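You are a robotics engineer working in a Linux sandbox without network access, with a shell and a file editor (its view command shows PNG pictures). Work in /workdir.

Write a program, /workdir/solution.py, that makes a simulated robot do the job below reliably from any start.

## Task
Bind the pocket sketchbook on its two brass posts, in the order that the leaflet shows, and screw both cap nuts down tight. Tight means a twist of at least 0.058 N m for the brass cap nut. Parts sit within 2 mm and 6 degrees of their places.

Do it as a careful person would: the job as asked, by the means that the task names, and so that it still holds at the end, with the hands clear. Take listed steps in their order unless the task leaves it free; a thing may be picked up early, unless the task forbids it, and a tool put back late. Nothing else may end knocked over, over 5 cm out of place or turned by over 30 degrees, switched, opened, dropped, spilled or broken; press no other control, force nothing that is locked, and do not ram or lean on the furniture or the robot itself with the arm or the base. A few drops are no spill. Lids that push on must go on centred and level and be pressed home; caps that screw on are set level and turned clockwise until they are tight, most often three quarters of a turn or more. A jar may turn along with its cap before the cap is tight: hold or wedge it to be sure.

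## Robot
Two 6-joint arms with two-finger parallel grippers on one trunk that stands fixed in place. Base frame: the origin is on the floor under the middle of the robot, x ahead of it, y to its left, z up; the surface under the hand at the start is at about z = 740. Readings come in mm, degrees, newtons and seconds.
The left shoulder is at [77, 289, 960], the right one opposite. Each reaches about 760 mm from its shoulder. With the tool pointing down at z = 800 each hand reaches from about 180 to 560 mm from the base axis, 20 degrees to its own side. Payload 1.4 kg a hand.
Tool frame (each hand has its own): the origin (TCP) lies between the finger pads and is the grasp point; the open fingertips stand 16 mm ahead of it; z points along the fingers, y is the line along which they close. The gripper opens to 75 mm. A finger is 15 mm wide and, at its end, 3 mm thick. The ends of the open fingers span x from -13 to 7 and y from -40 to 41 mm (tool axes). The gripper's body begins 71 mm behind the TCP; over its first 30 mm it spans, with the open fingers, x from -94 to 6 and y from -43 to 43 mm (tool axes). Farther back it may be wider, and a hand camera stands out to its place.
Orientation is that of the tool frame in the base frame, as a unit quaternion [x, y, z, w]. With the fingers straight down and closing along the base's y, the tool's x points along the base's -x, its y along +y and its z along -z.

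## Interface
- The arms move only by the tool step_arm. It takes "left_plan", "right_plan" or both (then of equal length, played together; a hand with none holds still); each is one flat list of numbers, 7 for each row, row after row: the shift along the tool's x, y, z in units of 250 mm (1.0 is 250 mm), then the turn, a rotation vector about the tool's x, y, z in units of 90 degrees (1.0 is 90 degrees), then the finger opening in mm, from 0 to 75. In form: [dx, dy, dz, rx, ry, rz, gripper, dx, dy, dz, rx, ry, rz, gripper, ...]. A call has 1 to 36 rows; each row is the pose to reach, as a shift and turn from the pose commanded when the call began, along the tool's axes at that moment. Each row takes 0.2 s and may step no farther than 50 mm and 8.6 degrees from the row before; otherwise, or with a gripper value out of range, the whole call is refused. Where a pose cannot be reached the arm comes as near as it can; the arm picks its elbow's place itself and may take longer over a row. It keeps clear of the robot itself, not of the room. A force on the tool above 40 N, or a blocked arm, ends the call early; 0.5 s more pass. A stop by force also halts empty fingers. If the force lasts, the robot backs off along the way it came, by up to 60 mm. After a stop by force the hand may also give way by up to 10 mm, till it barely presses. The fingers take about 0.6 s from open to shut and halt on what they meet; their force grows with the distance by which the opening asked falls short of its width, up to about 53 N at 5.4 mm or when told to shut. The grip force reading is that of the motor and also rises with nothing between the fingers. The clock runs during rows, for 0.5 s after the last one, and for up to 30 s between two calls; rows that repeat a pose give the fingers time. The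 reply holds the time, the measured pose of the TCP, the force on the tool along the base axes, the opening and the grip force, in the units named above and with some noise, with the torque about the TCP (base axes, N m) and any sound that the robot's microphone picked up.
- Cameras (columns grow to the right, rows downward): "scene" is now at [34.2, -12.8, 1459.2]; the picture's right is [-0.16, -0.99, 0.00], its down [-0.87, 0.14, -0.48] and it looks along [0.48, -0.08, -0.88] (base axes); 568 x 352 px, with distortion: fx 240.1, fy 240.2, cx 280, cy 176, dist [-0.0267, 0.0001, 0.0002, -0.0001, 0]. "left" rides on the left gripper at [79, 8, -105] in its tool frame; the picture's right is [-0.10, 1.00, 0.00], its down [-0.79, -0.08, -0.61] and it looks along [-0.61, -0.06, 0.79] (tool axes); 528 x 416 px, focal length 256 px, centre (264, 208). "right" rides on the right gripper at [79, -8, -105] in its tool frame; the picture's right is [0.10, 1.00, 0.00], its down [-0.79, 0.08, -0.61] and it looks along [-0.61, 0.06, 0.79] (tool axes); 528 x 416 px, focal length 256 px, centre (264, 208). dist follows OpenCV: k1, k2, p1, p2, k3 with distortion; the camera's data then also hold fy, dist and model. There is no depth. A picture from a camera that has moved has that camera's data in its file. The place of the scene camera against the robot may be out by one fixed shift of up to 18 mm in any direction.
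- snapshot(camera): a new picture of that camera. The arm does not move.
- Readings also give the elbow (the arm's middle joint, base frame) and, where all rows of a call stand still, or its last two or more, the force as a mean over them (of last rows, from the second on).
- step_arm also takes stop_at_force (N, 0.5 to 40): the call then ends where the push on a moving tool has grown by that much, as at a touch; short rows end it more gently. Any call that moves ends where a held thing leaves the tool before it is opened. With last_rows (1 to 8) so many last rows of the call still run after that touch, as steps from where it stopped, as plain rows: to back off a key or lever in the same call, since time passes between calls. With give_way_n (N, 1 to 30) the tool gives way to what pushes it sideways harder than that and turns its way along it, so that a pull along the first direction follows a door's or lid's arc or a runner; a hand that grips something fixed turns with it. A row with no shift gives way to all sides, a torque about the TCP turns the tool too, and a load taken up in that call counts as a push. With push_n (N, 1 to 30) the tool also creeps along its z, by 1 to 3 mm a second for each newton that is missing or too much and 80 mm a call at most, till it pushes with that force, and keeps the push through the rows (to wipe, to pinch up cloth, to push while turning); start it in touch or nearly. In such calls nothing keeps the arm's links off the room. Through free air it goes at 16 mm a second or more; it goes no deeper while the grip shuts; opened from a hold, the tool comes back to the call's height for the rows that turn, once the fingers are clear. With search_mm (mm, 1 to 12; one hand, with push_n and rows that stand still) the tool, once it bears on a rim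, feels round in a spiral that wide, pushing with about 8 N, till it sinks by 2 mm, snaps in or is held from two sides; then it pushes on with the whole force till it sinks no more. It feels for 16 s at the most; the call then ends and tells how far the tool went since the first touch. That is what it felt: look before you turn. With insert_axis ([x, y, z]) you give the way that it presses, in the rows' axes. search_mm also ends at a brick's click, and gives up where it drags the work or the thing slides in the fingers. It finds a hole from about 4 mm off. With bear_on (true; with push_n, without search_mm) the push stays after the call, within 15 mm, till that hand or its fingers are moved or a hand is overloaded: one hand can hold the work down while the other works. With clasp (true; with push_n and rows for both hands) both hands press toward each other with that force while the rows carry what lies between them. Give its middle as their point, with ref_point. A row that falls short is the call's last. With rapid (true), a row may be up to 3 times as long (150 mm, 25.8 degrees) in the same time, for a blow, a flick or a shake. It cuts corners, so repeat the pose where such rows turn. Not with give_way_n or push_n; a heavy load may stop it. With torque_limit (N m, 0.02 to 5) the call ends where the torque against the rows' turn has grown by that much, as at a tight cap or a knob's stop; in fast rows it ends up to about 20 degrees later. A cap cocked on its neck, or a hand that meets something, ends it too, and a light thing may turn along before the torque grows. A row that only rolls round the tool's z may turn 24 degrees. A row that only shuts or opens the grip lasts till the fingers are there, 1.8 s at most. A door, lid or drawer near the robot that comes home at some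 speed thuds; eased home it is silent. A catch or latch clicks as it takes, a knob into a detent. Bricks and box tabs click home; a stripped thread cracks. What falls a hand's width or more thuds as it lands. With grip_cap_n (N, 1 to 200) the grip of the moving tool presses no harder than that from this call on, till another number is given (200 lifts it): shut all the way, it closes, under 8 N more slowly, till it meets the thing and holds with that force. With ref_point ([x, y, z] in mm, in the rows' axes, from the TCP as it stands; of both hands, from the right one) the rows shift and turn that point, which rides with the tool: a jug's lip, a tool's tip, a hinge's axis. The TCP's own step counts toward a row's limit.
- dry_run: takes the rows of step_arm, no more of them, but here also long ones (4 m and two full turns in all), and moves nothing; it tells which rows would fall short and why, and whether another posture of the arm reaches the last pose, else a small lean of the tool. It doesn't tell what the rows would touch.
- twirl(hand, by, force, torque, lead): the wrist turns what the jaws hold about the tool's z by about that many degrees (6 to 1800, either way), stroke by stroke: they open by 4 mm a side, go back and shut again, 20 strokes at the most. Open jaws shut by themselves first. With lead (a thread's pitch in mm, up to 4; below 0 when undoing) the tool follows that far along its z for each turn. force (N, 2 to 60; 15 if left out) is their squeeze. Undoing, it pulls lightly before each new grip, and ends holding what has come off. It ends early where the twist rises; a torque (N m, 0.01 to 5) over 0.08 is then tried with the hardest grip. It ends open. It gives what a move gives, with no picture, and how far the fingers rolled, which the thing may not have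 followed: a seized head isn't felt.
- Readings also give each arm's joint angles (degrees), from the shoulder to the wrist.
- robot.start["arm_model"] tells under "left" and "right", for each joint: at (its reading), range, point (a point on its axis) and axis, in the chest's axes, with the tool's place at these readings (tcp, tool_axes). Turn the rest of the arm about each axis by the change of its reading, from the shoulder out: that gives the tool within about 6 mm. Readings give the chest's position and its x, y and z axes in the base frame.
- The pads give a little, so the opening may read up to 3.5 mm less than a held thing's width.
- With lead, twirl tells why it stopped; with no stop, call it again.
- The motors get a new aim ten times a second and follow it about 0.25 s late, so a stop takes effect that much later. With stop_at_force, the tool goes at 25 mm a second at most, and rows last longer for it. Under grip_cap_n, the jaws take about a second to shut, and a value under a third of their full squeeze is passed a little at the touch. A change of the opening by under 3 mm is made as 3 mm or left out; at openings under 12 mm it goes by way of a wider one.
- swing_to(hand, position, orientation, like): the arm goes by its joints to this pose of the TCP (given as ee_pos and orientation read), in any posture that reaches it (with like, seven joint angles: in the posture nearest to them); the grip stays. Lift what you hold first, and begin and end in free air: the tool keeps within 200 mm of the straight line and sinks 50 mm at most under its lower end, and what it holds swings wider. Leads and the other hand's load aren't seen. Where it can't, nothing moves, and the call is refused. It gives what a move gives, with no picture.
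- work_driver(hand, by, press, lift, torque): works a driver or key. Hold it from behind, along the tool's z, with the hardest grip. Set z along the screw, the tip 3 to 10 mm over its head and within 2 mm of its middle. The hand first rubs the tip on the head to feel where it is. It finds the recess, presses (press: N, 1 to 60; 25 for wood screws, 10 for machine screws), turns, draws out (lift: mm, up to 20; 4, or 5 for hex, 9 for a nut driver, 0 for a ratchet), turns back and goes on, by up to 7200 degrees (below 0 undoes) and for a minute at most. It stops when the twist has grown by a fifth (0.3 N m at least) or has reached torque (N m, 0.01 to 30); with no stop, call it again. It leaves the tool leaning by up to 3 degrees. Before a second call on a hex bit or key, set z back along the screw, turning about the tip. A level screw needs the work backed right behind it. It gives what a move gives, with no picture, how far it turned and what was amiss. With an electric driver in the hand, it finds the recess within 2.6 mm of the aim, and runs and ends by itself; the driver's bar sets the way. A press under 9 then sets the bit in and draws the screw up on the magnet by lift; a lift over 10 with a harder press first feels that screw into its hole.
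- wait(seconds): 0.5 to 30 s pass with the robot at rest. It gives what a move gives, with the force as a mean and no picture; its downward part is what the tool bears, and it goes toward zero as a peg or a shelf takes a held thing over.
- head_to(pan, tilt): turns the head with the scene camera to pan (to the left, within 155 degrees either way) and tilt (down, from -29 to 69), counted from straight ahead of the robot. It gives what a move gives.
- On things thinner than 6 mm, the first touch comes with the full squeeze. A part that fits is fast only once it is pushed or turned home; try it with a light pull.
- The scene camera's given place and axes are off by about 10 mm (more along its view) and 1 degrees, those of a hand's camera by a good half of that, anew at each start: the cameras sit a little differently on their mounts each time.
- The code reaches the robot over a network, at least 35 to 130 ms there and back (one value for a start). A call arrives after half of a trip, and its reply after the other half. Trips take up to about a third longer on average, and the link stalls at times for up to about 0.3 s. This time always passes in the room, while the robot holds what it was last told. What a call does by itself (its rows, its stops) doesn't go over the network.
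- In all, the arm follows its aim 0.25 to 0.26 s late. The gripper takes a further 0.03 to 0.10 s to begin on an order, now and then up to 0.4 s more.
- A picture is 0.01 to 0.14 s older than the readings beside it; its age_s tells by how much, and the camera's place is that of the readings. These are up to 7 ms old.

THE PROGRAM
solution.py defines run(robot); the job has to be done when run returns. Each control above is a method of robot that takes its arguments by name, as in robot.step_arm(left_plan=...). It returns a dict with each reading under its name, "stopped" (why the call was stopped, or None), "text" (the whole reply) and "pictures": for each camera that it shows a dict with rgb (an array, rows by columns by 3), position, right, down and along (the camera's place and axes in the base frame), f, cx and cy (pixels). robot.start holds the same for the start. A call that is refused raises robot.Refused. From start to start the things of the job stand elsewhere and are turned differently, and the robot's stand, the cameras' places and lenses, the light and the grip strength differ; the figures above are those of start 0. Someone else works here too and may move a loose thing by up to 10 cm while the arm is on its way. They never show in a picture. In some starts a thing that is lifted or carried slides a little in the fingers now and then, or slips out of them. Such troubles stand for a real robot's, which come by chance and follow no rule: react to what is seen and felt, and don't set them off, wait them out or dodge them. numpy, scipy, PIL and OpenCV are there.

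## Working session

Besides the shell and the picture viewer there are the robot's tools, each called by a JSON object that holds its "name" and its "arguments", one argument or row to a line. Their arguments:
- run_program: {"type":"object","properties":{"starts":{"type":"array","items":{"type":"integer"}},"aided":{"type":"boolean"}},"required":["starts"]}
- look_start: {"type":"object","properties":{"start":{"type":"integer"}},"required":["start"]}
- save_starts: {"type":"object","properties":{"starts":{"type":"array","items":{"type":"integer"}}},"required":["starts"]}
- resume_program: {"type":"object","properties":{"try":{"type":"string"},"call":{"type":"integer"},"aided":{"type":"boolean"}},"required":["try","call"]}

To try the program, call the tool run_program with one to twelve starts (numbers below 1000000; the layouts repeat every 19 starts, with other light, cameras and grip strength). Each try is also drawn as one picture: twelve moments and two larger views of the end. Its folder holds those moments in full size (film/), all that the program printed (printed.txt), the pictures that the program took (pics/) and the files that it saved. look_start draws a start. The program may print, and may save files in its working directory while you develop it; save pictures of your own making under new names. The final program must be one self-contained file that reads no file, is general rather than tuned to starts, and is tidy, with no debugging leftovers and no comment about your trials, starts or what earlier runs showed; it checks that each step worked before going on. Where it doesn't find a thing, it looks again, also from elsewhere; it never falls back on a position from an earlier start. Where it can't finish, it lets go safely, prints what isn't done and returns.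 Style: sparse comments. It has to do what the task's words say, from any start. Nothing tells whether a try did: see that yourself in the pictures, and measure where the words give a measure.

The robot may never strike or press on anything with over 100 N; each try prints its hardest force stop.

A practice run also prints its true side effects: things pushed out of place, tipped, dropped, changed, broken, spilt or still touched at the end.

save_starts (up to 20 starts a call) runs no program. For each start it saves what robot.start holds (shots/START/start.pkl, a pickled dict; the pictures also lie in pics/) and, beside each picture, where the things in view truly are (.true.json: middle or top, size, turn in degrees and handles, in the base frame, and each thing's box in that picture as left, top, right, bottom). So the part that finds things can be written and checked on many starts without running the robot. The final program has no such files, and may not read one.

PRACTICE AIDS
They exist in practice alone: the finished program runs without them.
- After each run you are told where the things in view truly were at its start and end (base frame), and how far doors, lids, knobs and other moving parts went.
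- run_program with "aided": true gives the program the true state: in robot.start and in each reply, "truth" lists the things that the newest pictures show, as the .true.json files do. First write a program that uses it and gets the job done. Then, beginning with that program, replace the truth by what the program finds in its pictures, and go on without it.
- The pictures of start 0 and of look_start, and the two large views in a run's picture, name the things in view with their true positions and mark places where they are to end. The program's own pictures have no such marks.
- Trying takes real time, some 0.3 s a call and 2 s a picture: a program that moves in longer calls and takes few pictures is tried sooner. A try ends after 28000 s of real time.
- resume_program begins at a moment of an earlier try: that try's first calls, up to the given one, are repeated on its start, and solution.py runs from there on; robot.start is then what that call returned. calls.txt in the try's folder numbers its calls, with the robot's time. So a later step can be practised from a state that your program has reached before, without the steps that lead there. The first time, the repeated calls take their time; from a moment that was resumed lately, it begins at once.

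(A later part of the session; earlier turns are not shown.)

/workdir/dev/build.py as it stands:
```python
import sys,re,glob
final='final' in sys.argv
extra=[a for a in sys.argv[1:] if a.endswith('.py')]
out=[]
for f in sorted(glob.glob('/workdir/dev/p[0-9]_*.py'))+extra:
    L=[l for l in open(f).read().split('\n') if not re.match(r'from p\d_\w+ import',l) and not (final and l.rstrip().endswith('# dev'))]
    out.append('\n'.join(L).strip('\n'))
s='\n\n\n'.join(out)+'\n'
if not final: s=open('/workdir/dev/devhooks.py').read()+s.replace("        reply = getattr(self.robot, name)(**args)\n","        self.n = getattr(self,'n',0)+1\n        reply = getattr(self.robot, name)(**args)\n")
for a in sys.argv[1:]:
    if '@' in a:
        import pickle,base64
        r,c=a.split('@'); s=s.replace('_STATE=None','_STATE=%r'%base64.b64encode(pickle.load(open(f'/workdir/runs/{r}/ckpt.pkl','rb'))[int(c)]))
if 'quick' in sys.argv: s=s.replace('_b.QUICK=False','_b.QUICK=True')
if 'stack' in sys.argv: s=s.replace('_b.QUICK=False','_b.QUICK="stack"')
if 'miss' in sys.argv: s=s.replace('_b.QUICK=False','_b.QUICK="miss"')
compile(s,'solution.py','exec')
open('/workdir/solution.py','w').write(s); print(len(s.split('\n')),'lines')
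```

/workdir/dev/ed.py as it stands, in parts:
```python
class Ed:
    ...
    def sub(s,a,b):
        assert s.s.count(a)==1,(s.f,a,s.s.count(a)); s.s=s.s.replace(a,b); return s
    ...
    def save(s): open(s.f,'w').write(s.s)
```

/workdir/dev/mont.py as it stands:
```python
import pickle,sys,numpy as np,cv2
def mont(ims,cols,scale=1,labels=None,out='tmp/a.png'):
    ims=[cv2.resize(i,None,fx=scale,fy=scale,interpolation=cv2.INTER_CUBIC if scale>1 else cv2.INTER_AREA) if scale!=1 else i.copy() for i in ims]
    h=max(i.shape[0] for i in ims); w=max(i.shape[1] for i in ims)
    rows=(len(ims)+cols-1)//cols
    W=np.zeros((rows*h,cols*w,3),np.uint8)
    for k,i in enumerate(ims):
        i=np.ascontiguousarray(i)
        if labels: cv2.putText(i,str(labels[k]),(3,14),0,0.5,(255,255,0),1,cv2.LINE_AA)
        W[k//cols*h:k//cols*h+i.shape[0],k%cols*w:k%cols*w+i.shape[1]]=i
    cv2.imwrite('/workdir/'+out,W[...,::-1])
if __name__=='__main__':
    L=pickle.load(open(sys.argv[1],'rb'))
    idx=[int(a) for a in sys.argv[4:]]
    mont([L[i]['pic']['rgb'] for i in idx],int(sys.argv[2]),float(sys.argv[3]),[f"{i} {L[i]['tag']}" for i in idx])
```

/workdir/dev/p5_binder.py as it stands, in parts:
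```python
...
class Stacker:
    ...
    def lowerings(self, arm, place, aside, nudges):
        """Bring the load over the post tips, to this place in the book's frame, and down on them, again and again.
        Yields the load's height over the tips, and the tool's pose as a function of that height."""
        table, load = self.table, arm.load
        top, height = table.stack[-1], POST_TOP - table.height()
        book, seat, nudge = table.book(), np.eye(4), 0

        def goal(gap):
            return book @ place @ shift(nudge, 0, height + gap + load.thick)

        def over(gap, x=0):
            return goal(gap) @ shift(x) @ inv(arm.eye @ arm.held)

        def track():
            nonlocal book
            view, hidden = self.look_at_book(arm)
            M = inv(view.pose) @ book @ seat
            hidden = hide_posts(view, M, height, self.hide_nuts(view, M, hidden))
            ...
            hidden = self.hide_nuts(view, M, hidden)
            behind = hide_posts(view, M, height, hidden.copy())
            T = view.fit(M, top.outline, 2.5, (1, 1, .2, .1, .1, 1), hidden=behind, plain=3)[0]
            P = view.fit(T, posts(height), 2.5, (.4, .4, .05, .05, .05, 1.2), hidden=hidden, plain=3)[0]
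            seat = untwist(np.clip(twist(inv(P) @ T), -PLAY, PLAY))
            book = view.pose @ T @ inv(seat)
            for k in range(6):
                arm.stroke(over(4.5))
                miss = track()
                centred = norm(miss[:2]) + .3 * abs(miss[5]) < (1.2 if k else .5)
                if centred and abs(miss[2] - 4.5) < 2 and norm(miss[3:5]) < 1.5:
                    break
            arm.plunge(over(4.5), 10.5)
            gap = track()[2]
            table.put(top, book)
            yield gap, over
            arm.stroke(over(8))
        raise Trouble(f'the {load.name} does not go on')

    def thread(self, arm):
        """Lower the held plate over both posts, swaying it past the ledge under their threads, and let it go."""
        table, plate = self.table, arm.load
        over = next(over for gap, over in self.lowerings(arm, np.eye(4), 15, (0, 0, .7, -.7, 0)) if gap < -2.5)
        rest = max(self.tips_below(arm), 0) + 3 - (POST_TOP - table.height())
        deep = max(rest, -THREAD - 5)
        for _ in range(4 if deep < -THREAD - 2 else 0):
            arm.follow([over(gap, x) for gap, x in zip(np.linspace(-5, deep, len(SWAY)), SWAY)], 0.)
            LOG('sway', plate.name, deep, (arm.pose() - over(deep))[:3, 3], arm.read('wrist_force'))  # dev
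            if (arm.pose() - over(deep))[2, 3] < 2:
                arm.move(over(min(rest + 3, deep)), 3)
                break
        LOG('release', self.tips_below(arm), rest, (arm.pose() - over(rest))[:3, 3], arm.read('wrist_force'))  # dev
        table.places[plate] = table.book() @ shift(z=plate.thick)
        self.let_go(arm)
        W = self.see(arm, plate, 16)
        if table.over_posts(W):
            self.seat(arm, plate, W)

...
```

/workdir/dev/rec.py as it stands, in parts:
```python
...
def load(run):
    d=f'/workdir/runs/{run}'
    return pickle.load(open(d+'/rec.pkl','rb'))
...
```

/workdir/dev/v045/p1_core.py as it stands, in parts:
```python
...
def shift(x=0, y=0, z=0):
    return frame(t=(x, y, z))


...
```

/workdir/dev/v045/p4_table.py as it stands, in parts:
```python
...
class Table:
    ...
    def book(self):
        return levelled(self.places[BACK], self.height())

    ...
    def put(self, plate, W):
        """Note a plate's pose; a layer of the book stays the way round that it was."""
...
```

```bash
cd /workdir/dev && python3 - <<'E'
from ed import Ed
e=Ed('p5_binder.py')
e.sub("""        book, seat, nudge = table.book(), np.eye(4), 0

        def goal(gap):
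            return book @ place @ shift(nudge, 0, height + gap + load.thick)
""","""        book, seat, nudge, drift = table.book(), np.eye(4), 0, np.zeros(2)

        def goal(gap):
            return book @ place @ shift(nudge - drift[0], -drift[1], height + gap + load.thick)
""")
e.sub("""            gap = track()[2]
            table.put(top, book)
            yield gap, over
""","""            miss = track()
            table.put(top, book)
            yield miss[2], over
            drift += (np.clip(miss[:2], -1.2, 1.2) - drift) / 2
""")
e.sub("""        over = next(over for gap, over in self.lowerings(arm, np.eye(4), 15, (0, 0, .7, -.7, 0)) if gap < -2.5)
""","""        over = next(over for gap, over in self.lowerings(arm, np.eye(4), 15, (0, 0, 0, .7, -.7, 0, 0)) if gap < -2.5)
""")
e.save()
E
cd /workdir && python3 dev/build.py stack
```

```text
2068 lines
```

{"name": "run_program", "arguments": {
  "starts": [100,106,97,99,102,104,107,109,112,96,103,110]
}}

```text
start 100: the program ran to its end; ended at 502 s after 276 calls; force stops 0; side effects: none; picture: runs/047_start100/film.png
truly, at the start (base frame, mm): sketchbook back middle [430.0, 43.0, 762.0], turned 55.0 degrees; black page block middle [381.0, -365.0, 759.0], turned 0.0 degrees; orange divider middle [398.0, 320.0, 756.0], turned 2.0 degrees; kraft page block middle [389.0, 404.0, 759.0], turned 2.0 degrees; pink divider middle [386.0, -280.0, 756.0], turned 0.0 degrees; white page block middle [384.0, -195.0, 759.0], turned 180.0 degrees; painted cover middle [397.0, 234.0, 757.0], turned 2.0 degrees; brass cap nut middle [292.0, 366.0, 752.0], turned 4.0 degrees; brass cap nut middle [271.0, -242.0, 752.0], turned 124.0 degrees; pages board middle [352.0, -280.0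, 747.0], turned -90.0 degrees; cover board middle [364.0, 318.0, 747.0], turned -88.0 degrees; binding leaflet middle [674.0, 63.0, 873.0], turned -84.0 degrees
truly, at the end (base frame, mm): sketchbook back middle [416.0, 17.0, 762.0], turned 10.0 degrees; black page block middle [415.0, 17.0, 748.0], turned 10.0 degrees; orange divider middle [420.0, 18.0, 753.0], turned 10.0 degrees; kraft page block middle [414.0, 18.0, 759.0], turned 11.0 degrees; pink divider middle [420.0, 17.0, 764.0], turned 10.0 degrees; white page block middle [415.0, 15.0, 769.0], turned 9.0 degrees; painted cover middle [416.0, 16.0, 775.0], turned 10.0 degrees; brass cap nut middle [292.0, 366.0, 752.0], turned 4.0 degrees; brass cap nut middle [271.0, -242.0, 752.0], turned 124.0 degrees; cover board middle [364.0, 318.0, 747.0], turned -88.0 degrees; pages board middle [352.0, -280.0, 747.0], turned -90.0 degrees
Not done: 2 of the 2 nuts not tight.

start 106: the program ran to its end; ended at 976 s after 489 calls; force stops 0; side effects: none; picture: runs/047_start106/film.png
truly, at the start (base frame, mm): sketchbook back middle [430.0, 48.0, 762.0], turned 151.0 degrees; black page block middle [481.0, -365.0, 759.0], turned 0.0 degrees; orange divider middle [483.0, 287.0, 756.0], turned 0.0 degrees; kraft page block middle [476.0, 372.0, 759.0], turned 0.0 degrees; pink divider middle [486.0, -280.0, 756.0], turned 0.0 degrees; white page block middle [484.0, -195.0, 759.0], turned 180.0 degrees; painted cover middle [479.0, 202.0, 757.0], turned 0.0 degrees; brass cap nut middle [326.0, 333.0, 752.0], turned -39.0 degrees; brass cap nut middle [499.0, -448.0, 746.0], turned -39.0 degrees; pages board middle [452.0, -280.0, 747.0], turned -90.0 degrees; cover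 board middle [449.0, 287.0, 747.0], turned -90.0 degrees
truly, at the end (base frame, mm): sketchbook back middle [415.0, 23.0, 762.0], turned 8.0 degrees; black page block middle [414.0, 23.0, 748.0], turned 8.0 degrees; orange divider middle [419.0, 24.0, 753.0], turned 8.0 degrees; kraft page block middle [413.0, 24.0, 759.0], turned 9.0 degrees; pink divider middle [419.0, 23.0, 764.0], turned 8.0 degrees; white page block middle [414.0, 23.0, 769.0], turned 8.0 degrees; painted cover middle [416.0, 22.0, 775.0], turned 8.0 degrees; brass cap nut middle [499.0, -448.0, 746.0], turned -39.0 degrees; cover board middle [449.0, 287.0, 747.0], turned -90.0 degrees; pages board middle [452.0, -280.0, 747.0], turned -90.0 degrees
Taking a new look, as the right arm was stopped: stopped in row 7 (right hand): the held thing left the tool; the commanded pose is now the measured one.
Taking a new look, as the pink divider does not go on.
Not done: 2 of the 2 nuts not tight.

start 97: the program ran to its end; ended at 412 s after 209 calls; force stops 0; side effects: none; picture: runs/047_start97/film.png
truly, at the start (base frame, mm): sketchbook back middle [397.0, 15.0, 762.0], turned 14.0 degrees; black page block middle [481.0, -365.0, 759.0], turned 0.0 degrees; orange divider middle [481.0, 310.0, 756.0], turned 9.0 degrees; kraft page block middle [462.0, 393.0, 759.0], turned 9.0 degrees; pink divider middle [486.0, -280.0, 756.0], turned 0.0 degrees; white page block middle [484.0, -195.0, 759.0], turned 180.0 degrees; painted cover middle [491.0, 226.0, 757.0], turned 9.0 degrees; brass cap nut middle [370.0, 283.0, 752.0], turned 169.0 degrees; brass cap nut middle [352.0, -369.0, 752.0], turned -145.0 degrees; pages board middle [452.0, -280.0, 747.0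], turned -90.0 degrees; cover board middle [448.0, 305.0, 747.0], turned -81.0 degrees; binding leaflet middle [743.0, 38.0, 873.0], turned -88.0 degrees
truly, at the end (base frame, mm): sketchbook back middle [396.0, 15.0, 762.0], turned 14.0 degrees; black page block middle [395.0, 14.0, 748.0], turned 14.0 degrees; orange divider middle [401.0, 15.0, 753.0], turned 13.0 degrees; kraft page block middle [395.0, 13.0, 759.0], turned 13.0 degrees; pink divider middle [401.0, 14.0, 764.0], turned 12.0 degrees; white page block middle [395.0, 12.0, 769.0], turned 12.0 degrees; painted cover middle [396.0, 13.0, 775.0], turned 13.0 degrees; brass cap nut middle [370.0, 283.0, 752.0], turned 169.0 degrees; brass cap nut middle [352.0, -369.0, 752.0], turned -145.0 degrees; cover board middle [448.0, 305.0, 747.0], turned -81.0 degrees; pages board middle [452.0, -280.0, 747.0], turned -90.0 degrees
Not done: 2 of the 2 nuts not tight.

start 99: the program ran to its end; ended at 610 s after 304 calls; force stops 0; side effects: none; picture: runs/047_start99/film.png
truly, at the start (base frame, mm): sketchbook back middle [476.0, 36.0, 762.0], turned 174.0 degrees; black page block middle [431.0, -365.0, 759.0], turned 0.0 degrees; orange divider middle [452.0, 285.0, 756.0], turned 8.0 degrees; kraft page block middle [435.0, 368.0, 759.0], turned 8.0 degrees; pink divider middle [436.0, -280.0, 756.0], turned 0.0 degrees; white page block middle [434.0, -195.0, 759.0], turned 180.0 degrees; painted cover middle [459.0, 200.0, 757.0], turned 8.0 degrees; brass cap nut middle [311.0, 159.0, 752.0], turned -22.0 degrees; brass cap nut middle [318.0, -376.0, 752.0], turned -60.0 degrees; pages board middle [402.0, -280.0, 747.0], turned -90.0 degrees; cover board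 middle [418.0, 280.0, 747.0], turned -82.0 degrees
truly, at the end (base frame, mm): sketchbook back middle [413.0, 13.0, 762.0], turned 9.0 degrees; black page block middle [412.0, 13.0, 748.0], turned 9.0 degrees; orange divider middle [417.0, 14.0, 753.0], turned 9.0 degrees; kraft page block middle [411.0, 13.0, 759.0], turned 9.0 degrees; pink divider middle [418.0, 13.0, 764.0], turned 9.0 degrees; white page block middle [412.0, 11.0, 769.0], turned 8.0 degrees; painted cover middle [413.0, 12.0, 775.0], turned 8.0 degrees; brass cap nut middle [311.0, 159.0, 752.0], turned -22.0 degrees; brass cap nut middle [318.0, -376.0, 752.0], turned -60.0 degrees; pages board middle [402.0, -280.0, 747.0], turned -90.0 degrees; cover board middle [418.0, 280.0, 747.0], turned -82.0 degrees
Taking a new look, as the left arm was stopped: stopped in row 5 (left hand): the held thing left the tool; the commanded pose is now the measured one.
Not done: 2 of the 2 nuts not tight.

start 102: the program ran to its end; ended at 463 s after 251 calls; force stops 0; side effects: none; picture: runs/047_start102/film.png
truly, at the start (base frame, mm): sketchbook back middle [484.0, 19.0, 762.0], turned -40.0 degrees; black page block middle [431.0, -365.0, 759.0], turned 0.0 degrees; orange divider middle [425.0, 306.0, 756.0], turned -5.0 degrees; kraft page block middle [427.0, 391.0, 759.0], turned -5.0 degrees; pink divider middle [436.0, -280.0, 756.0], turned 0.0 degrees; white page block middle [434.0, -195.0, 759.0], turned -180.0 degrees; painted cover middle [414.0, 222.0, 757.0], turned -5.0 degrees; brass cap nut middle [310.0, 209.0, 752.0], turned -125.0 degrees; brass cap nut middle [296.0, -283.0, 752.0], turned 34.0 degrees; cover board middle [391.0, 309.0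, 747.0], turned -95.0 degrees; pages board middle [402.0, -280.0, 747.0], turned -90.0 degrees
truly, at the end (base frame, mm): sketchbook back middle [414.0, 16.0, 762.0], turned 13.0 degrees; black page block middle [412.0, 16.0, 748.0], turned 13.0 degrees; orange divider middle [417.0, 17.0, 753.0], turned 13.0 degrees; kraft page block middle [412.0, 17.0, 759.0], turned 14.0 degrees; pink divider middle [418.0, 18.0, 764.0], turned 14.0 degrees; white page block middle [413.0, 16.0, 769.0], turned 14.0 degrees; painted cover middle [413.0, 15.0, 775.0], turned 13.0 degrees; brass cap nut middle [310.0, 209.0, 752.0], turned -125.0 degrees; brass cap nut middle [296.0, -283.0, 752.0], turned 34.0 degrees; cover board middle [391.0, 309.0, 747.0], turned -95.0 degrees; pages board middle [402.0, -280.0, 747.0], turned -90.0 degrees
Not done: 2 of the 2 nuts not tight.

start 104: the program ran to its end; ended at 499 s after 265 calls; force stops 0; side effects: none; picture: runs/047_start104/film.png
truly, at the start (base frame, mm): sketchbook back middle [469.0, 50.0, 762.0], turned 15.0 degrees; black page block middle [431.0, -315.0, 759.0], turned 0.0 degrees; orange divider middle [445.0, 365.0, 756.0], turned -2.0 degrees; kraft page block middle [443.0, 450.0, 759.0], turned -2.0 degrees; pink divider middle [436.0, -230.0, 756.0], turned 0.0 degrees; white page block middle [434.0, -145.0, 759.0], turned 180.0 degrees; painted cover middle [438.0, 280.0, 757.0], turned -2.0 degrees; brass cap nut middle [281.0, 200.0, 746.0], turned -50.0 degrees; brass cap nut middle [305.0, -387.0, 746.0], turned 127.0 degrees; pages board middle [402.0, -230.0, 747.0], turned -90.0 degrees; cover board middle [411.0, 366.0, 747.0], turned -92.0 degrees
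truly, at the end (base frame, mm): sketchbook back middle [412.0, 9.0, 762.0], turned 10.0 degrees; black page block middle [410.0, 8.0, 748.0], turned 10.0 degrees; orange divider middle [416.0, 8.0, 753.0], turned 9.0 degrees; kraft page block middle [411.0, 8.0, 759.0], turned 9.0 degrees; pink divider middle [416.0, 8.0, 764.0], turned 9.0 degrees; white page block middle [411.0, 6.0, 769.0], turned 8.0 degrees; painted cover middle [412.0, 7.0, 775.0], turned 9.0 degrees; brass cap nut middle [281.0, 200.0, 746.0], turned -50.0 degrees; brass cap nut middle [305.0, -387.0, 746.0], turned 127.0 degrees; cover board middle [411.0, 366.0, 747.0], turned -92.0 degrees; pages board middle [402.0, -230.0, 747.0], turned -90.0 degrees
Not done: 2 of the 2 nuts not tight.

start 107: the program ran to its end; ended at 979 s after 468 calls; force stops 0; side effects: none; picture: runs/047_start107/film.png
truly, at the start (base frame, mm): sketchbook back middle [565.0, -42.0, 762.0], turned 144.0 degrees; black page block middle [581.0, -415.0, 759.0], turned 0.0 degrees; orange divider middle [563.0, 255.0, 756.0], turned -2.0 degrees; kraft page block middle [562.0, 340.0, 759.0], turned -2.0 degrees; pink divider middle [586.0, -330.0, 756.0], turned 0.0 degrees; white page block middle [584.0, -245.0, 759.0], turned 180.0 degrees; painted cover middle [556.0, 170.0, 757.0], turned -2.0 degrees; brass cap nut middle [396.0, 213.0, 752.0], turned 97.0 degrees; brass cap nut middle [522.0, -176.0, 746.0], turned 169.0 degrees; pages board middle [552.0, -330.0, 747.0], turned -90.0 degrees; cover board middle [529.0, 257.0, 747.0], turned -92.0 degrees
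truly, at the end (base frame, mm): sketchbook back middle [444.0, -19.0, 762.0], turned 11.0 degrees; black page block middle [443.0, -19.0, 748.0], turned 11.0 degrees; orange divider middle [448.0, -18.0, 753.0], turned 11.0 degrees; kraft page block middle [443.0, -19.0, 759.0], turned 11.0 degrees; pink divider middle [448.0, -17.0, 764.0], turned 12.0 degrees; white page block middle [443.0, -18.0, 769.0], turned 12.0 degrees; painted cover middle [444.0, -19.0, 775.0], turned 11.0 degrees; brass cap nut middle [396.0, 213.0, 752.0], turned 97.0 degrees; brass cap nut middle [522.0, -176.0, 746.0], turned 169.0 degrees; pages board middle [552.0, -330.0, 747.0], turned -90.0 degrees; cover board middle [530.0, 257.0, 747.0], turned -92.0 degrees
Taking a new look, as the kraft page block is not where it was.
Taking a new look, as the top of the book is not the kraft page block.
Taking a new look, as the top of the book is not the kraft page block.
Taking a new look, as the kraft page block is not where it was.
Taking a new look, as the top of the book is not the kraft page block.
Taking a new look, as the left arm was stopped: stopped in row 8 (left hand): the held thing left the tool; the commanded pose is now the measured one.
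Not done: 2 of the 2 nuts not tight.

start 109: the program ran to its end; ended at 448 s after 241 calls; force stops 0; side effects: none; picture: runs/047_start109/film.png
truly, at the start (base frame, mm): sketchbook back middle [423.0, 17.0, 762.0], turned -42.0 degrees; black page block middle [431.0, -365.0, 759.0], turned 0.0 degrees; orange divider middle [425.0, 283.0, 756.0], turned -9.0 degrees; kraft page block middle [433.0, 368.0, 759.0], turned -9.0 degrees; pink divider middle [436.0, -280.0, 756.0], turned 0.0 degrees; white page block middle [434.0, -195.0, 759.0], turned -180.0 degrees; painted cover middle [408.0, 200.0, 757.0], turned -9.0 degrees; brass cap nut middle [302.0, 272.0, 752.0], turned -144.0 degrees; brass cap nut middle [352.0, -120.0, 746.0], turned -26.0 degrees; cover board middle [391.0, 288.0, 747.0], turned -99.0 degrees; pages board middle [402.0, -280.0, 747.0], turned -90.0 degrees; binding leaflet middle [693.0, 22.0, 873.0], turned -90.0 degrees
truly, at the end (base frame, mm): sketchbook back middle [414.0, 18.0, 762.0], turned 12.0 degrees; black page block middle [413.0, 18.0, 748.0], turned 12.0 degrees; orange divider middle [418.0, 18.0, 753.0], turned 12.0 degrees; kraft page block middle [413.0, 17.0, 759.0], turned 11.0 degrees; pink divider middle [418.0, 18.0, 764.0], turned 11.0 degrees; white page block middle [413.0, 16.0, 769.0], turned 11.0 degrees; painted cover middle [414.0, 17.0, 775.0], turned 11.0 degrees; brass cap nut middle [302.0, 272.0, 752.0], turned -144.0 degrees; brass cap nut middle [352.0, -120.0, 746.0], turned -26.0 degrees; cover board middle [391.0, 288.0, 747.0], turned -99.0 degrees; pages board middle [402.0, -280.0, 747.0], turned -90.0 degrees
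Not done: 2 of the 2 nuts not tight.

start 112: the program ran to its end; ended at 508 s after 260 calls; force stops 0; side effects: none; picture: runs/047_start112/film.png
truly, at the start (base frame, mm): sketchbook back middle [434.0, -45.0, 762.0], turned -112.0 degrees; black page block middle [431.0, -465.0, 759.0], turned 0.0 degrees; orange divider middle [451.0, 188.0, 756.0], turned -2.0 degrees; kraft page block middle [449.0, 274.0, 759.0], turned -2.0 degrees; pink divider middle [436.0, -380.0, 756.0], turned 0.0 degrees; white page block middle [434.0, -295.0, 759.0], turned 180.0 degrees; painted cover middle [444.0, 104.0, 757.0], turned -2.0 degrees; brass cap nut middle [325.0, 94.0, 752.0], turned 46.0 degrees; brass cap nut middle [331.0, -283.0, 752.0], turned -55.0 degrees; pages board middle [402.0, -380.0, 747.0], turned -90.0 degrees; cover board middle [417.0, 190.0, 747.0], turned -92.0 degrees
truly, at the end (base frame, mm): sketchbook back middle [422.0, -4.0, 762.0], turned 12.0 degrees; black page block middle [421.0, -4.0, 748.0], turned 12.0 degrees; orange divider middle [426.0, -3.0, 753.0], turned 12.0 degrees; kraft page block middle [420.0, -4.0, 759.0], turned 12.0 degrees; pink divider middle [426.0, -4.0, 764.0], turned 12.0 degrees; white page block middle [421.0, -6.0, 769.0], turned 10.0 degrees; painted cover middle [422.0, -5.0, 775.0], turned 11.0 degrees; brass cap nut middle [325.0, 94.0, 752.0], turned 46.0 degrees; brass cap nut middle [331.0, -283.0, 752.0], turned -55.0 degrees; pages board middle [402.0, -380.0, 747.0], turned -90.0 degrees; cover board middle [417.0, 190.0, 747.0], turned -92.0 degrees
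Not done: 2 of the 2 nuts not tight.

start 96: the program ran to its end; ended at 508 s after 265 calls; force stops 0; side effects: none; picture: runs/047_start96/film.png
truly, at the start (base frame, mm): sketchbook back middle [520.0, -113.0, 762.0], turned 154.0 degrees; black page block middle [481.0, -465.0, 759.0], turned 0.0 degrees; orange divider middle [498.0, 201.0, 756.0], turned 5.0 degrees; kraft page block middle [485.0, 285.0, 759.0], turned 5.0 degrees; pink divider middle [486.0, -380.0, 756.0], turned 0.0 degrees; white page block middle [484.0, -295.0, 759.0], turned 180.0 degrees; painted cover middle [502.0, 116.0, 757.0], turned 5.0 degrees; brass cap nut middle [296.0, 160.0, 746.0], turned -167.0 degrees; brass cap nut middle [403.0, -242.0, 746.0], turned -95.0 degrees; cover board middle [464.0, 198.0, 747.0], turned -85.0 degrees; pages board middle [452.0, -380.0, 747.0], turned -90.0 degrees; binding leaflet middle [749.0, -48.0, 873.0], turned -89.0 degrees
truly, at the end (base frame, mm): sketchbook back middle [416.0, 3.0, 762.0], turned 12.0 degrees; black page block middle [414.0, 3.0, 748.0], turned 12.0 degrees; orange divider middle [419.0, 4.0, 753.0], turned 12.0 degrees; kraft page block middle [414.0, 4.0, 759.0], turned 13.0 degrees; pink divider middle [420.0, 4.0, 764.0], turned 13.0 degrees; white page block middle [414.0, 1.0, 769.0], turned 12.0 degrees; painted cover middle [416.0, 2.0, 775.0], turned 12.0 degrees; brass cap nut middle [296.0, 160.0, 746.0], turned -167.0 degrees; brass cap nut middle [403.0, -242.0, 746.0], turned -95.0 degrees; pages board middle [452.0, -380.0, 747.0], turned -90.0 degrees; cover board middle [464.0, 198.0, 747.0], turned -85.0 degrees
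Not done: 2 of the 2 nuts not tight.

start 103: the program ran to its end; ended at 552 s after 277 calls; force stops 0; side effects: none; picture: runs/047_start103/film.png
truly, at the start (base frame, mm): sketchbook back middle [524.0, 37.0, 762.0], turned 24.0 degrees; black page block middle [531.0, -365.0, 759.0], turned 0.0 degrees; orange divider middle [521.0, 306.0, 756.0], turned -2.0 degrees; kraft page block middle [519.0, 391.0, 759.0], turned -2.0 degrees; pink divider middle [536.0, -280.0, 756.0], turned 0.0 degrees; white page block middle [534.0, -195.0, 759.0], turned 180.0 degrees; painted cover middle [514.0, 221.0, 757.0], turned -2.0 degrees; brass cap nut middle [408.0, 250.0, 752.0], turned -15.0 degrees; brass cap nut middle [534.0, -474.0, 746.0], turned 126.0 degrees; cover board middle [487.0, 307.0, 747.0], turned -92.0 degrees; pages board middle [502.0, -280.0, 747.0], turned -90.0 degrees
truly, at the end (base frame, mm): sketchbook back middle [420.0, 34.0, 762.0], turned 10.0 degrees; black page block middle [419.0, 34.0, 748.0], turned 10.0 degrees; orange divider middle [424.0, 35.0, 753.0], turned 10.0 degrees; kraft page block middle [418.0, 35.0, 759.0], turned 10.0 degrees; pink divider middle [425.0, 34.0, 764.0], turned 9.0 degrees; white page block middle [419.0, 32.0, 769.0], turned 9.0 degrees; painted cover middle [420.0, 33.0, 775.0], turned 9.0 degrees; brass cap nut middle [408.0, 250.0, 752.0], turned -15.0 degrees; brass cap nut middle [534.0, -474.0, 746.0], turned 126.0 degrees; cover board middle [487.0, 307.0, 747.0], turned -92.0 degrees; pages board middle [502.0, -280.0, 747.0], turned -90.0 degrees
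Not done: 2 of the 2 nuts not tight.

start 110: the program ran to its end; ended at 442 s after 246 calls; force stops 0; side effects: none; picture: runs/047_start110/film.png
truly, at the start (base frame, mm): sketchbook back middle [503.0, -104.0, 762.0], turned 46.0 degrees; black page block middle [531.0, -465.0, 759.0], turned 0.0 degrees; orange divider middle [536.0, 187.0, 756.0], turned -9.0 degrees; kraft page block middle [544.0, 272.0, 759.0], turned -9.0 degrees; pink divider middle [536.0, -380.0, 756.0], turned 0.0 degrees; white page block middle [534.0, -295.0, 759.0], turned 180.0 degrees; painted cover middle [518.0, 104.0, 757.0], turned -9.0 degrees; brass cap nut middle [552.0, -232.0, 746.0], turned -48.0 degrees; pages board middle [502.0, -380.0, 747.0], turned -90.0 degrees; cover board middle [502.0, 192.0, 747.0], turned -99.0 degrees
truly, at the end (base frame, mm): sketchbook back middle [414.0, -3.0, 762.0], turned 8.0 degrees; black page block middle [413.0, -3.0, 748.0], turned 8.0 degrees; orange divider middle [418.0, -2.0, 753.0], turned 8.0 degrees; kraft page block middle [412.0, -3.0, 759.0], turned 8.0 degrees; pink divider middle [419.0, -2.0, 764.0], turned 8.0 degrees; white page block middle [413.0, -4.0, 769.0], turned 7.0 degrees; painted cover middle [415.0, -3.0, 775.0], turned 8.0 degrees; brass cap nut middle [552.0, -232.0, 746.0], turned -48.0 degrees; pages board middle [502.0, -380.0, 747.0], turned -90.0 degrees; cover board middle [502.0, 192.0, 747.0], turned -99.0 degrees
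Not done: 2 of the 2 nuts not tight.
```

```bash
cd /workdir; n=$(grep -n "TROUBLE" runs/047_start107/log.txt | head -1 | cut -d: -f1); sed -n "$((n-6)),\$p" runs/047_start107/log.txt | grep -E "TROUBLE|see |found|seat|next|posts|slide|relocate" | sed 's/  */ /g' | cut -c1-130 | head -70
```

```text
p41 c126 posts? 0.84 [0.88 1.05]
p41 c126 next kraft page block [8. 0. 0. 0. 0. 0.] 3.71 6 False
p41 c126 relocate kraft page block 0.4 right 70.0 [ 0. -6. 0.] to [ 378.53 -108.28 748. ] -10.0
p42 c128 see kraft page block 0.51 0.24 [ 129.35 -9.45 -30.48 -3.02 27.87 -174.29]
p42 c128 TROUBLE the kraft page block is not where it was
p42 c128 see < pick < relocate < stack_next < next_step < work
p50 c146 found orange divider [448. -36. 755.] 1.42
p50 c146 found pink divider [ 576. -332. 759.] 1.33
p50 c146 found kraft page block [390. -9. 799.] 0.34
p50 c146 found white page block [ 576. -248. 767.] 1.28
p50 c146 found painted cover [556. 161. 756.] 1.26
p50 c146 next kraft page block [0. 0. 8. 8. 0. 0.] 8.79 0 False
p50 c146 relocate kraft page block 2.59 right 50.0 [ 21.94 -0. 178.66] to [ 403.28 -233.53 754. ] -80.0
p51 c148 see kraft page block 0.77 0.76 [ 82.85 39.21 -21.83 -12.7 -2.12 -169.6 ]
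p51 c148 posts? 0.77 [1.73 1.81]
p51 c148 next kraft page block [5.06 4.27 3.48 2.69 1.9 0.91] 7.15 6 True
p52 c150 see kraft page block 0.84 0.83 [ 1.26 -2.21 -4.18 -4.59 2.17 -0.62]
p52 c150 posts? 0.73 [1.58 1.66]
p53 c152 see kraft page block 0.85 0.83 [-0.86 1.31 0.49 -1.85 0.17 0.27]
p53 c152 posts? 0.79 [1.66 1.62]
p53 c152 seat kraft page block 0 -6.62 [ 0.33 0.17 -0. ]
p53 c152 TROUBLE the top of the book is not the kraft page block
p53 c152 seat < pick < stack_next < next_step < work
p61 c171 found orange divider [448. -36. 756.] 1.4
p61 c171 found kraft page block [401. -10. 794.] 0.48
p61 c171 found pink divider [ 575. -332. 760.] 1.32
p61 c171 found painted cover [556. 169. 757.] 1.29
p61 c171 found white page block [ 573. -245. 764.] 1.25
p61 c171 next kraft page block [8. 0. 0. 0. 0. 0.] 3.46 6 True
p61 c171 relocate kraft page block 1.22 right 50.0 [ 0. -6. 0.] to [ 438.53 -116.72 748. ] 10.0
p62 c173 see kraft page block 0.84 0.72 [ 9.14 -29.47 -8.81 -3.01 0.95 0.48]
p62 c173 posts? 0.77 [1.75 1.73]
p62 c173 next kraft page block [0. 0. 0. 0. 0. 0.] 0.35 6 True
p63 c177 see kraft page block 0.9 0.74 [ 2.99 16.3 -0.76 0.22 0.11 -1.9 ]
p63 c177 posts? 0.88 [1.53 1.67]
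p64 c179 see kraft page block 0.91 0.76 [ 0.46 0.66 -0.26 0.19 0.07 0.21]
p64 c179 posts? 0.86 [1.62 1.48]
p64 c179 seat kraft page block 0 -7.85 [-0.49 -0.16 -0. ]
p64 c179 TROUBLE the top of the book is not the kraft page block
p64 c179 seat < pick < stack_next < next_step < work
p72 c198 found orange divider [441. -17. 756.] 1.42
p72 c198 found pink divider [ 575. -332. 760.] 1.32
p72 c198 found painted cover [556. 162. 757.] 1.24
p72 c198 found white page block [ 572. -245. 764.] 1.26
p72 c198 found kraft page block [392. -1. 788.] 0.52
p72 c198 next kraft page block [0. 0. 8. 8. 0. 0.] 8.82 0 True
p72 c198 relocate kraft page block 4.45 right 30.0 [ 21.94 -0. 178.66] to [ 403.28 -233.53 754. ] -80.0
p73 c200 see kraft page block 0.19 0.27 [ 130.55 -8.12 4.18 11.84 -5.19 -172.27]
p73 c200 TROUBLE the kraft page block is not where it was
p73 c200 see < pick < relocate < stack_next < next_step < work
p81 c218 found orange divider [448. -37. 756.] 1.41
p81 c218 found pink divider [ 575. -331. 759.] 1.34
p81 c218 found white page block [ 576. -248. 766.] 1.28
p81 c218 found painted cover [556. 162. 756.] 1.23
p81 c218 found kraft page block [390. -26. 759.] 0.83
p81 c218 next kraft page block [0. 0. 8. 8. 0. 0.] 8.65 0 False
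p81 c218 relocate kraft page block 4.66 right 50.0 [ 9.42 -0. 179.75] to [ 403.28 -233.53 754. ] -80.0
p82 c220 see kraft page block 0.65 0.71 [ 82.97 41.93 -21.31 -6.42 7.04 -171.47]
p82 c220 posts? 0.78 [1.83 1.72]
p82 c220 next kraft page block [1.61 2.19 2.78 3.36 3.95 4.21] 2.33 6 True
p83 c224 see kraft page block 0.9 0.82 [ 4.99 15.13 -7.87 -0.93 -1.83 -1.96]
p83 c224 posts? 0.91 [1.66 1.62]
p84 c229 see kraft page block 0.89 0.67 [ 0.56 0.56 -0.51 0.42 -0.04 0.31]
p84 c229 posts? 0.89 [1.88 1.52]
p84 c229 seat kraft page block 0 -8.02 [-0.11 -0.16 -0. ]
p84 c229 TROUBLE the top of the book is not the kraft page block
p84 c229 seat < pick < stack_next < next_step < work
p92 c248 found orange divider [443. -36. 756.] 1.41
p92 c248 found white page block [ 576. -248. 766.] 1.27
p92 c248 found pink divider [ 575. -331. 760.] 1.33
```

```bash
cd /workdir && n=$(grep -n "does not go on" runs/047_start106/log.txt | head -1 | cut -d: -f1); sed -n "$((n-90)),$((n))p" runs/047_start106/log.txt | grep -E "track|book|width|down" | sed 's/  */ /g' | cut -c1-130 | tail -40; python3 dev/t_thread.py 047 | grep -v "^   "
```

```text
p70 c190 book 0.93 1.0 0.81 1 [-0.43 0.81 0.63 0.04 0.13 0.1 ]
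p71 c192 track 1.0 76 [-0.49 -1.53 -0.35 -0.03] E [ 0.95 1.33 3.92 0.13 -0.08 0.22] [0.3, -0.8, 0.3]
p72 c194 track 1.0 75 [ 0.28 -0.12 -0.09 0.11] E [ 1.11 -0.62 3.51 0.21 -0.15 0.01] [0.7, 0.2, 0.1]
p73 c196 track 1.0 71 [-0.08 -0.2 0.18 -0.03] E [-0.54 0.98 3.35 0.16 0.18 0.01] [-1.5, 2.6, 0.6]
p74 c198 track 0.98 61 [-0.18 0.41 -0.26 0.07] E [-0.17 -0.59 -5.43 0.15 0.17 -0.13] [0.5, 0.3, 0.2]
p75 c204 book 0.93 0.99 0.83 1 [ 0.05 -0.11 0.47 0.4 -0.82 0.05]
p77 c211 down [-1.85 -0.18 -0.65 0.17 -0.32 -0.04] [-1.0, 0.6, 0.7]
p77 c211 width 53.0 29.1
p79 c219 book 0.46 0.51 0.39 5 [ 4.63 -17.55 0.19 0. 0.03 8.29]
p79 c219 book 0.85 0.93 0.74 5 [ 5.5 -22.47 -0.13 -0.12 0.05 8.11]
p80 c221 book 0.86 0.99 0.67 1 [ 0.51 -2.14 0.48 0.27 0.25 -0.16]
p81 c223 track 0.98 63 [-0.71 1.08 0.14 -0.03] E [ 0.79 -0.69 4.52 0.29 0.08 0.36] [0.3, 0.1, 0.9]
p82 c225 track 1.0 63 [ 0.12 -0.07 -0.04 -0.11] E [ 0.17 -0.46 4.86 0.09 0.06 0.22] [-0.7, -0.5, 0.0]
p83 c227 track 1.0 57 [-0.03 -0.06 -0.14 0.08] E [ 0.89 0.02 -0.58 0.09 0.09 0.12] [-0.9, 0.3, 3.1]
p84 c230 book 0.9 0.99 0.78 1 [-0.03 -0.74 0. 0.31 0.15 0.99]
p85 c232 track 0.98 61 [-0.09 0.8 -0.3 0.06] E [-0.05 -1.17 4.47 0.22 0.14 0.06] [-0.6, -0.2, 0.8]
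p86 c234 track 1.0 61 [-0.08 -0.27 0.54 -0.05] E [ 0.39 -0.75 3.5 0.01 0.1 0.02] [0.2, 2.5, 0.2]
p87 c236 track 0.98 55 [-0.35 0.32 -0.22 -0.04] E [ 0.37 -1.1 -0.53 -0.09 0.31 -0.04] [0.3, 1.1, 3.6]
p88 c239 book 0.92 0.99 0.81 1 [ 0.19 -0.64 0.06 0.26 0.15 0.79]
p89 c241 track 0.98 62 [-0.16 0.44 0.29 -0.07] E [ 0.14 -0.68 3.97 0.08 -0.2 0.27] [-0.7, 0.6, 1.3]
p90 c243 track 0.97 62 [0.02 0.13 0.19 0.04] E [ 0.25 -0.22 3.98 -0.03 -0.05 0.01] [0.3, 0.3, 1.0]
p91 c245 track 1.0 56 [-0.04 0. -0.2 0.05] E [ 0.62 -0.19 -0.71 0.02 -0.02 -0.05] [0.2, 1.1, 3.4]
p92 c248 book 0.9 0.94 0.83 1 [ 0.32 -0.75 -0.31 0.07 0.19 0.38]
p93 c250 track 1.0 65 [-0.46 1.09 0.33 0.03] E [ 0.43 -0.21 4.83 0.23 -0.06 -0.26] [-0.2, 0.0, 0.7]
p94 c252 track 1.0 62 [ 0.39 -0.27 0.4 0.01] E [-0.84 0.98 4.13 -0.05 0.27 0.26] [-1.2, -0.2, -1.3]
p95 c254 track 1.0 69 [-0.54 0.34 -0.04 0.04] E [ 2.19 -0.46 5.85 0.08 -0.23 -0.05] [0.6, -0.1, 0.9]
p96 c256 track 1.0 63 [ 0.16 0.06 -0.28 -0.12] E [-0.45 0.33 4.94 0.15 0.09 0.29] [-0.9, 0.3, 0.8]
p97 c258 track 0.98 58 [-0.2 -0.3 -0.2 0.09] E [ 0.7 0.1 -0.55 0.09 0.11 0.01] [0.4, 0.7, 3.7]
p98 c261 book 0.87 0.98 0.7 1 [ 0.45 -0.55 0.22 0.09 0.12 0.3 ]
p99 c263 track 1.0 59 [-0.44 0.77 0.17 0.01] E [-0.67 -0.49 5.09 0.13 0.26 0.1 ] [0.1, 0.0, 0.9]
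p100 c265 track 1.0 60 [ 0.03 -0.13 0.2 0.1 ] E [ 0.03 0.22 4.65 -0.11 0.1 -0.03] [-0.8, 0.0, 0.4]
p101 c267 track 0.96 53 [-0.09 0.1 -0.24 -0.1 ] E [ 0.28 -0.78 -1.19 -0.03 0.21 -0.07] [-0.1, -0.3, 2.1]
p102 c270 book 0.95 1.0 0.87 1 [ 0.26 -0.92 -0.08 0.39 0.14 0.89]
p103 c272 track 0.97 62 [-0.04 0.8 0.24 -0.04] E [ 0.61 -1.58 3.97 -0.11 -0.09 0.11] [-0.1, -0.6, 0.2]
p104 c274 track 1.0 63 [-0.17 0.35 0.04 -0.04] E [ 0.55 -1.01 4.72 0.03 0.01 0.11] [0.0, 0.4, 0.1]
p105 c276 track 1.0 56 [-0.15 -0.14 -0.33 0.03] E [ 0.07 -1.5 -0.26 0. 0.17 0.05] [-0.8, -0.1, 3.4]
p106 c279 book 0.9 0.98 0.78 1 [-0.01 -0.85 0.6 0.28 0.12 0.65]
p107 c281 track 1.0 61 [ 0.24 0.74 -0.03 -0.01] E [-0.69 -1.04 4.53 -0.03 0.03 0.09] [0.4, 0.1, 0.4]
p108 c283 track 0.97 64 [-0.33 0.09 -0.21 -0.08] E [ 0.49 0.03 5.01 -0.02 -0.03 0.2 ] [0.4, -0.9, 0.4]
p109 c285 track 1.0 57 [-0.18 -0.05 -0.12 0.11] E [ 0.63 -0.21 -0.45 -0.21 0.24 -0.19] [1.7, 2.0, 3.5]
black 16 ok 0.75 first 0.67 tracks 2.1 attempts [12  4]
orange 14 ok 0.86 first 0.83 tracks 2.4 attempts [12  2]
kraft 13 ok 0.92 first 0.92 tracks 2.5 attempts [12  1]
pink 30 ok 0.40 first 0.46 tracks 2.7 attempts [13  7  3  2  2  2  1]
white 15 ok 0.80 first 0.75 tracks 2.9 attempts [12  3]
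painted 15 ok 0.80 first 0.83 tracks 2.3 attempts [12  2  1]
x -1.1:0/0 -0.7:3/6 -0.4:14/20 -0.1:17/20 0.2:13/22 0.5:15/18 0.8:7/12 1.1:3/5
y -1.1:3/4 -0.7:3/8 -0.4:13/18 -0.1:16/24 0.2:16/23 0.5:10/13 0.8:7/9 1.1:4/4
yaw -1.1:0/0 -0.7:0/0 -0.4:2/3 -0.1:29/43 0.2:40/55 0.5:1/2 0.8:0/0 1.1:0/0
0 54 73
1 15 19
2 2 4
3 0 2
4 0 2
```

```bash
cd /workdir && grep -E "TROUBLE|see |found|seat|next|posts|nuts" runs/047_start107/log.txt | sed 's/  */ /g' | cut -c1-130 | head -36;  grep -E "see kraft|found kraft" runs/047_start107/log.txt | tail -7; python3 dev/rec.py 047_start107 4 .6 1 2 3 4 39 40 41 42 43 44 45 46
```

```text
p10 c22 found orange divider [555. 248. 758.] 0.76
p10 c22 found white page block [ 563. -246. 759.] 0.85
p10 c22 found back [568. -46. 739.] 0.93
p10 c22 found painted cover [551. 163. 757.] 0.81
p10 c22 found black page block [ 543. -408. 764.] 0.59
p10 c22 found pink divider [ 569. -330. 755.] 0.81
p10 c22 found kraft page block [ 282. -274. 775.] 0.71
p10 c22 nuts 0.77@393,210 0.48@495,-194 0.42@374,169 0.11@452,222 0.10@503,286 0.01@639,256
p11 c25 see back 0.99 0.83 [ 3.41 -3.49 1.49 0. 0.16 0.52]
p12 c27 see back 0.99 0.84 [-0.02 -0.48 0.64 0.13 0.02 0.08]
p15 c41 see back 0.99 0.85 [ 1.27 -1.85 4.77 0. 1.19 0.32]
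p16 c45 see back 0.99 0.96 [-13.94 -4.56 -0.28 1.39 1.68 1.61]
p17 c48 see back 0.99 0.82 [-1.19 -1.45 0.24 0.28 0.2 -0.39]
p20 c63 see back 1.0 0.77 [ 1.15 1.07 1.5 -0.04 0.35 0.15]
p20 c63 next black page block [0. 0. 0. 0. 0. 0.] 0.0 3 False
p21 c66 see black page block 0.95 0.72 [39.23 -4.3 1.17 -0.35 -0.24 -1.4 ]
p21 c66 next black page block [0. 0. 0. 0. 0. 0.] 0.43 3 False
p22 c68 see black page block 0.92 0.62 [0.23 0.67 0.45 0.02 0.06 0.18]
p23 c70 see black page block 0.95 0.89 [ 0.18 0.47 0.4 -0.02 0.12 0.17]
p30 c91 see black page block 0.93 0.77 [-0.34 -0.44 -0.52 -0.19 -0.32 0.18]
p30 c91 posts? 0.88 [1.57 1.68]
p30 c91 seat black page block 0 -0.13 [-0.45 -0.29 -0. ]
p30 c91 next orange divider [0. 0. 0. 0. 0. 0.] 0.0 3 False
p31 c95 see orange divider 1.0 1.13 [ 2.83 5.02 0.48 -0.26 0.32 -0.03]
p32 c97 see orange divider 1.0 1.13 [ 0.11 2.62 -0.12 -0.16 0.09 0.27]
p39 c120 see orange divider 1.0 0.93 [-0.46 -0.38 0.53 -0.04 -0.09 -0.26]
p39 c120 posts? 0.97 [1.59 1.57]
p39 c120 seat orange divider 0 0.55 [-0.39 -0.1 -0. ]
p39 c120 next kraft page block [0. 0. 0. 0. 0. 0.] 0.0 3 False
p40 c124 see kraft page block 0.63 0.2 [ 85.79 -57.18 3.34 -11.88 -5.52 -9.47]
p40 c124 next kraft page block [0. 0. 0. 0. 0. 0.] 13.08 3 False
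p41 c126 see kraft page block 0.83 0.19 [176.79 -1.21 -11.13 1.76 14.49 -74.43]
p41 c126 posts? 0.84 [0.88 1.05]
p41 c126 next kraft page block [8. 0. 0. 0. 0. 0.] 3.71 6 False
p42 c128 see kraft page block 0.51 0.24 [ 129.35 -9.45 -30.48 -3.02 27.87 -174.29]
p42 c128 TROUBLE the kraft page block is not where it was
p92 c248   found kraft page block [568. 338. 763.] 0.47
p93 c250 see kraft page block 1.0 1.01 [-5.43 -1.14  0.17  0.11  0.13 -0.13]
p94 c252 see kraft page block 1.0 1.0 [-0.1   0.34 -0.28  0.07  0.01  0.05]
p102 c278   found kraft page block [543. 333. 771.] 0.47
p103 c280 see kraft page block 0.94 0.18 [10.31  0.89 -8.96  2.57 -0.23  1.41]
p104 c284 see kraft page block 0.9 0.23 [-0.69  1.78 -0.3  -0.66  0.3  -0.06]
p111 c308 see kraft page block 0.99 0.84 [ 0.54 -0.03  0.62  0.59 -0.58 -0.48]
```

View /workdir/tmp/a.png

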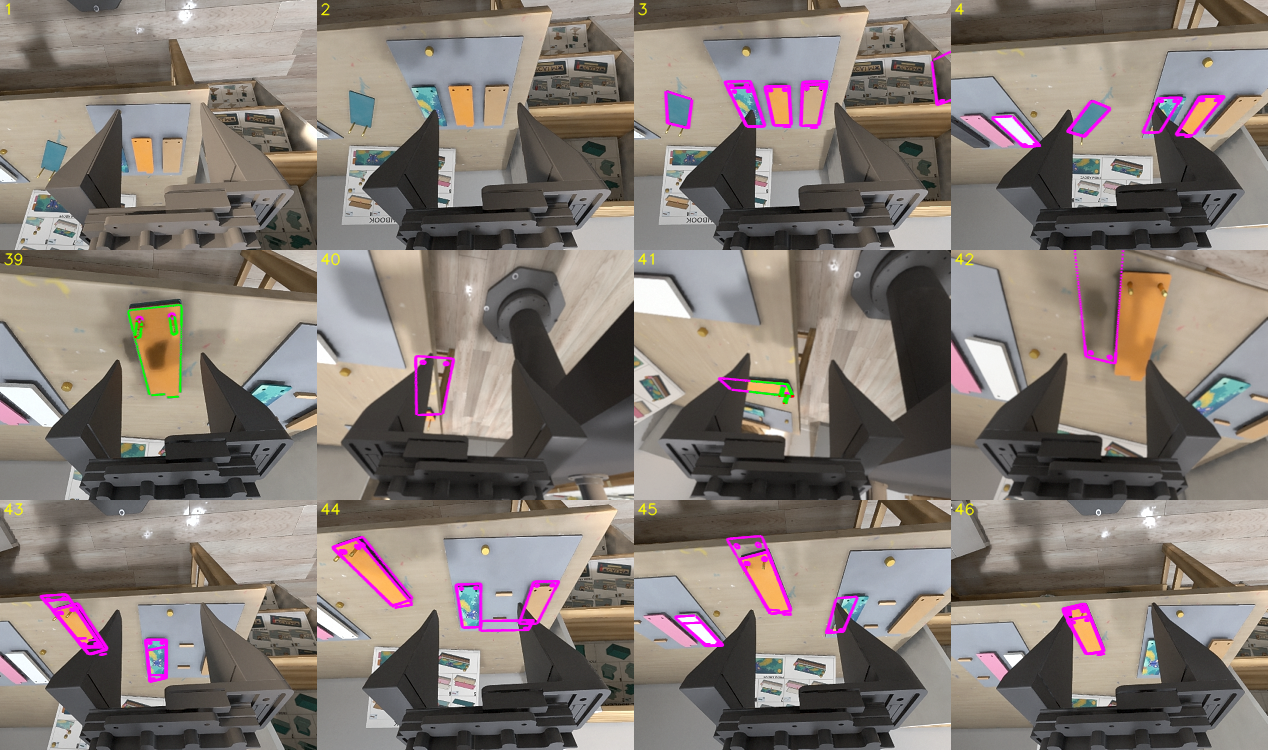

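```bash
cd /workdir && cat dev/t_table.py; grep -E "calibrate|skew|level" runs/047_start107/log.txt | head -12; grep -h calibrate runs/0{39,40,42,45,46,47}_*/log.txt | awk '{print $5}' | sort -n | uniq -c | tr '\n' ' '; nproc; ls runs | sed 's/_start.*//' | uniq -c | tail -22 | tr '\n' ' '; du -sh runs
```

```text
from fake import *
import json,time,builtins
import p4_table,p3_arm
def truth(n): return json.load(open(f'/workdir/shots/{n%19}/pics/000_scene.true.json'))['things']
def survey(run,n,idx=(1,2,3,4,9,8,7,6)):
    R=load(run); A=dict(zip(('left','right'),arms(n%19))); T=Table(); keep=[]
    for i in idx:
        v=mkview(R[i]); a=A[R[i]['side']]; a.eye=v.eye; v.pose=a.corrected(v.tool)@a.eye; T.absorb(a,v); keep.append(v)
    ok=T.resolve(); T.resolve_nuts(); return T,A,ok
if __name__=='__main__':
  for n in map(int,sys.argv[2:]):
    t0=time.time(); T,A,ok=survey(f'{sys.argv[1]}_start{n}',n); tr={t['name']:t for t in truth(n)}
    print("==",n,[p.name for p in ok],round(time.time()-t0),[t['centre'][:2] for t in truth(n) if 'nut' in t['name']])
    for p,W in T.places.items():
        t=tr.get('sketchbook back' if p is BACK else p.name)
        if t: print('   ',p.name[:5],(apply(W,(p.mid+5.5*(p in (ORANGE,PINK)),0,0))-t['centre'])[:2].round(),round(wrap(yaw_of(W)-t['yaw'])),end='')
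    print()
    pickle.dump((T.places and {p.name:W for p,W in T.places.items()},T.nuts,T.boards,T.ribs,T.known),open(f'/workdir/tmp/tab{n}.pkl','wb'))
p0 c4 calibrate left 0.6 [  6.7   -0.05 -20.26  -0.51   0.12   0.4 ]
p2 c7 calibrate left 0.99 [ 0.85 -0.43  0.15  0.38  0.39  0.1 ]
p3 c8   level left [-0.69 -1.82] 2.82 had [0. 0. 0.]
p4 c10   level left [-0.8   0.52] 1.97 had [-1.38 -0.78  2.48]
p6 c15 calibrate right 0.98 [-1.34 -0.86  0.46 -0.    0.   -0.22]
p9 c20   level right [-0.05 -4.13] 6.46 had [0. 0. 0.]
p10 c22   level right [-0.72 -1.18] -0.57 had [-0.27 -3.24  1.63]
p11 c25   level left [0.1  0.13] -1.08 had [-1.48 -0.86  5.53]
p12 c27   level left [ 0.12 -0.06] -0.6 had [-1.39 -0.72  4.55]
p15 c41   level left [ 1.03 -0.6 ] -2.1 had [-1.36 -0.7   3.33]
p16 c45   level right [ 0.8  -2.02] 1.82 had [ 1.58 -3.08  3.28]
p17 c48   level right [ 0.04 -0.34] -0.08 had [ 2.23 -4.91  4.21]
      1 0.6       1 0.66       1 0.9       1 0.92       2 0.93       6 0.94       9 0.96      23 0.97      34 0.98      49 0.99      19 1.0 2
      8 026       1 027       1 028       1 029       1 030       1 031       1 032      12 033      12 034      12 035       3 036      12 037       1 038      12 039      12 040       1 041      12 042       1 043       1 044      12 045      12 046      12 047 17G	runs
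```

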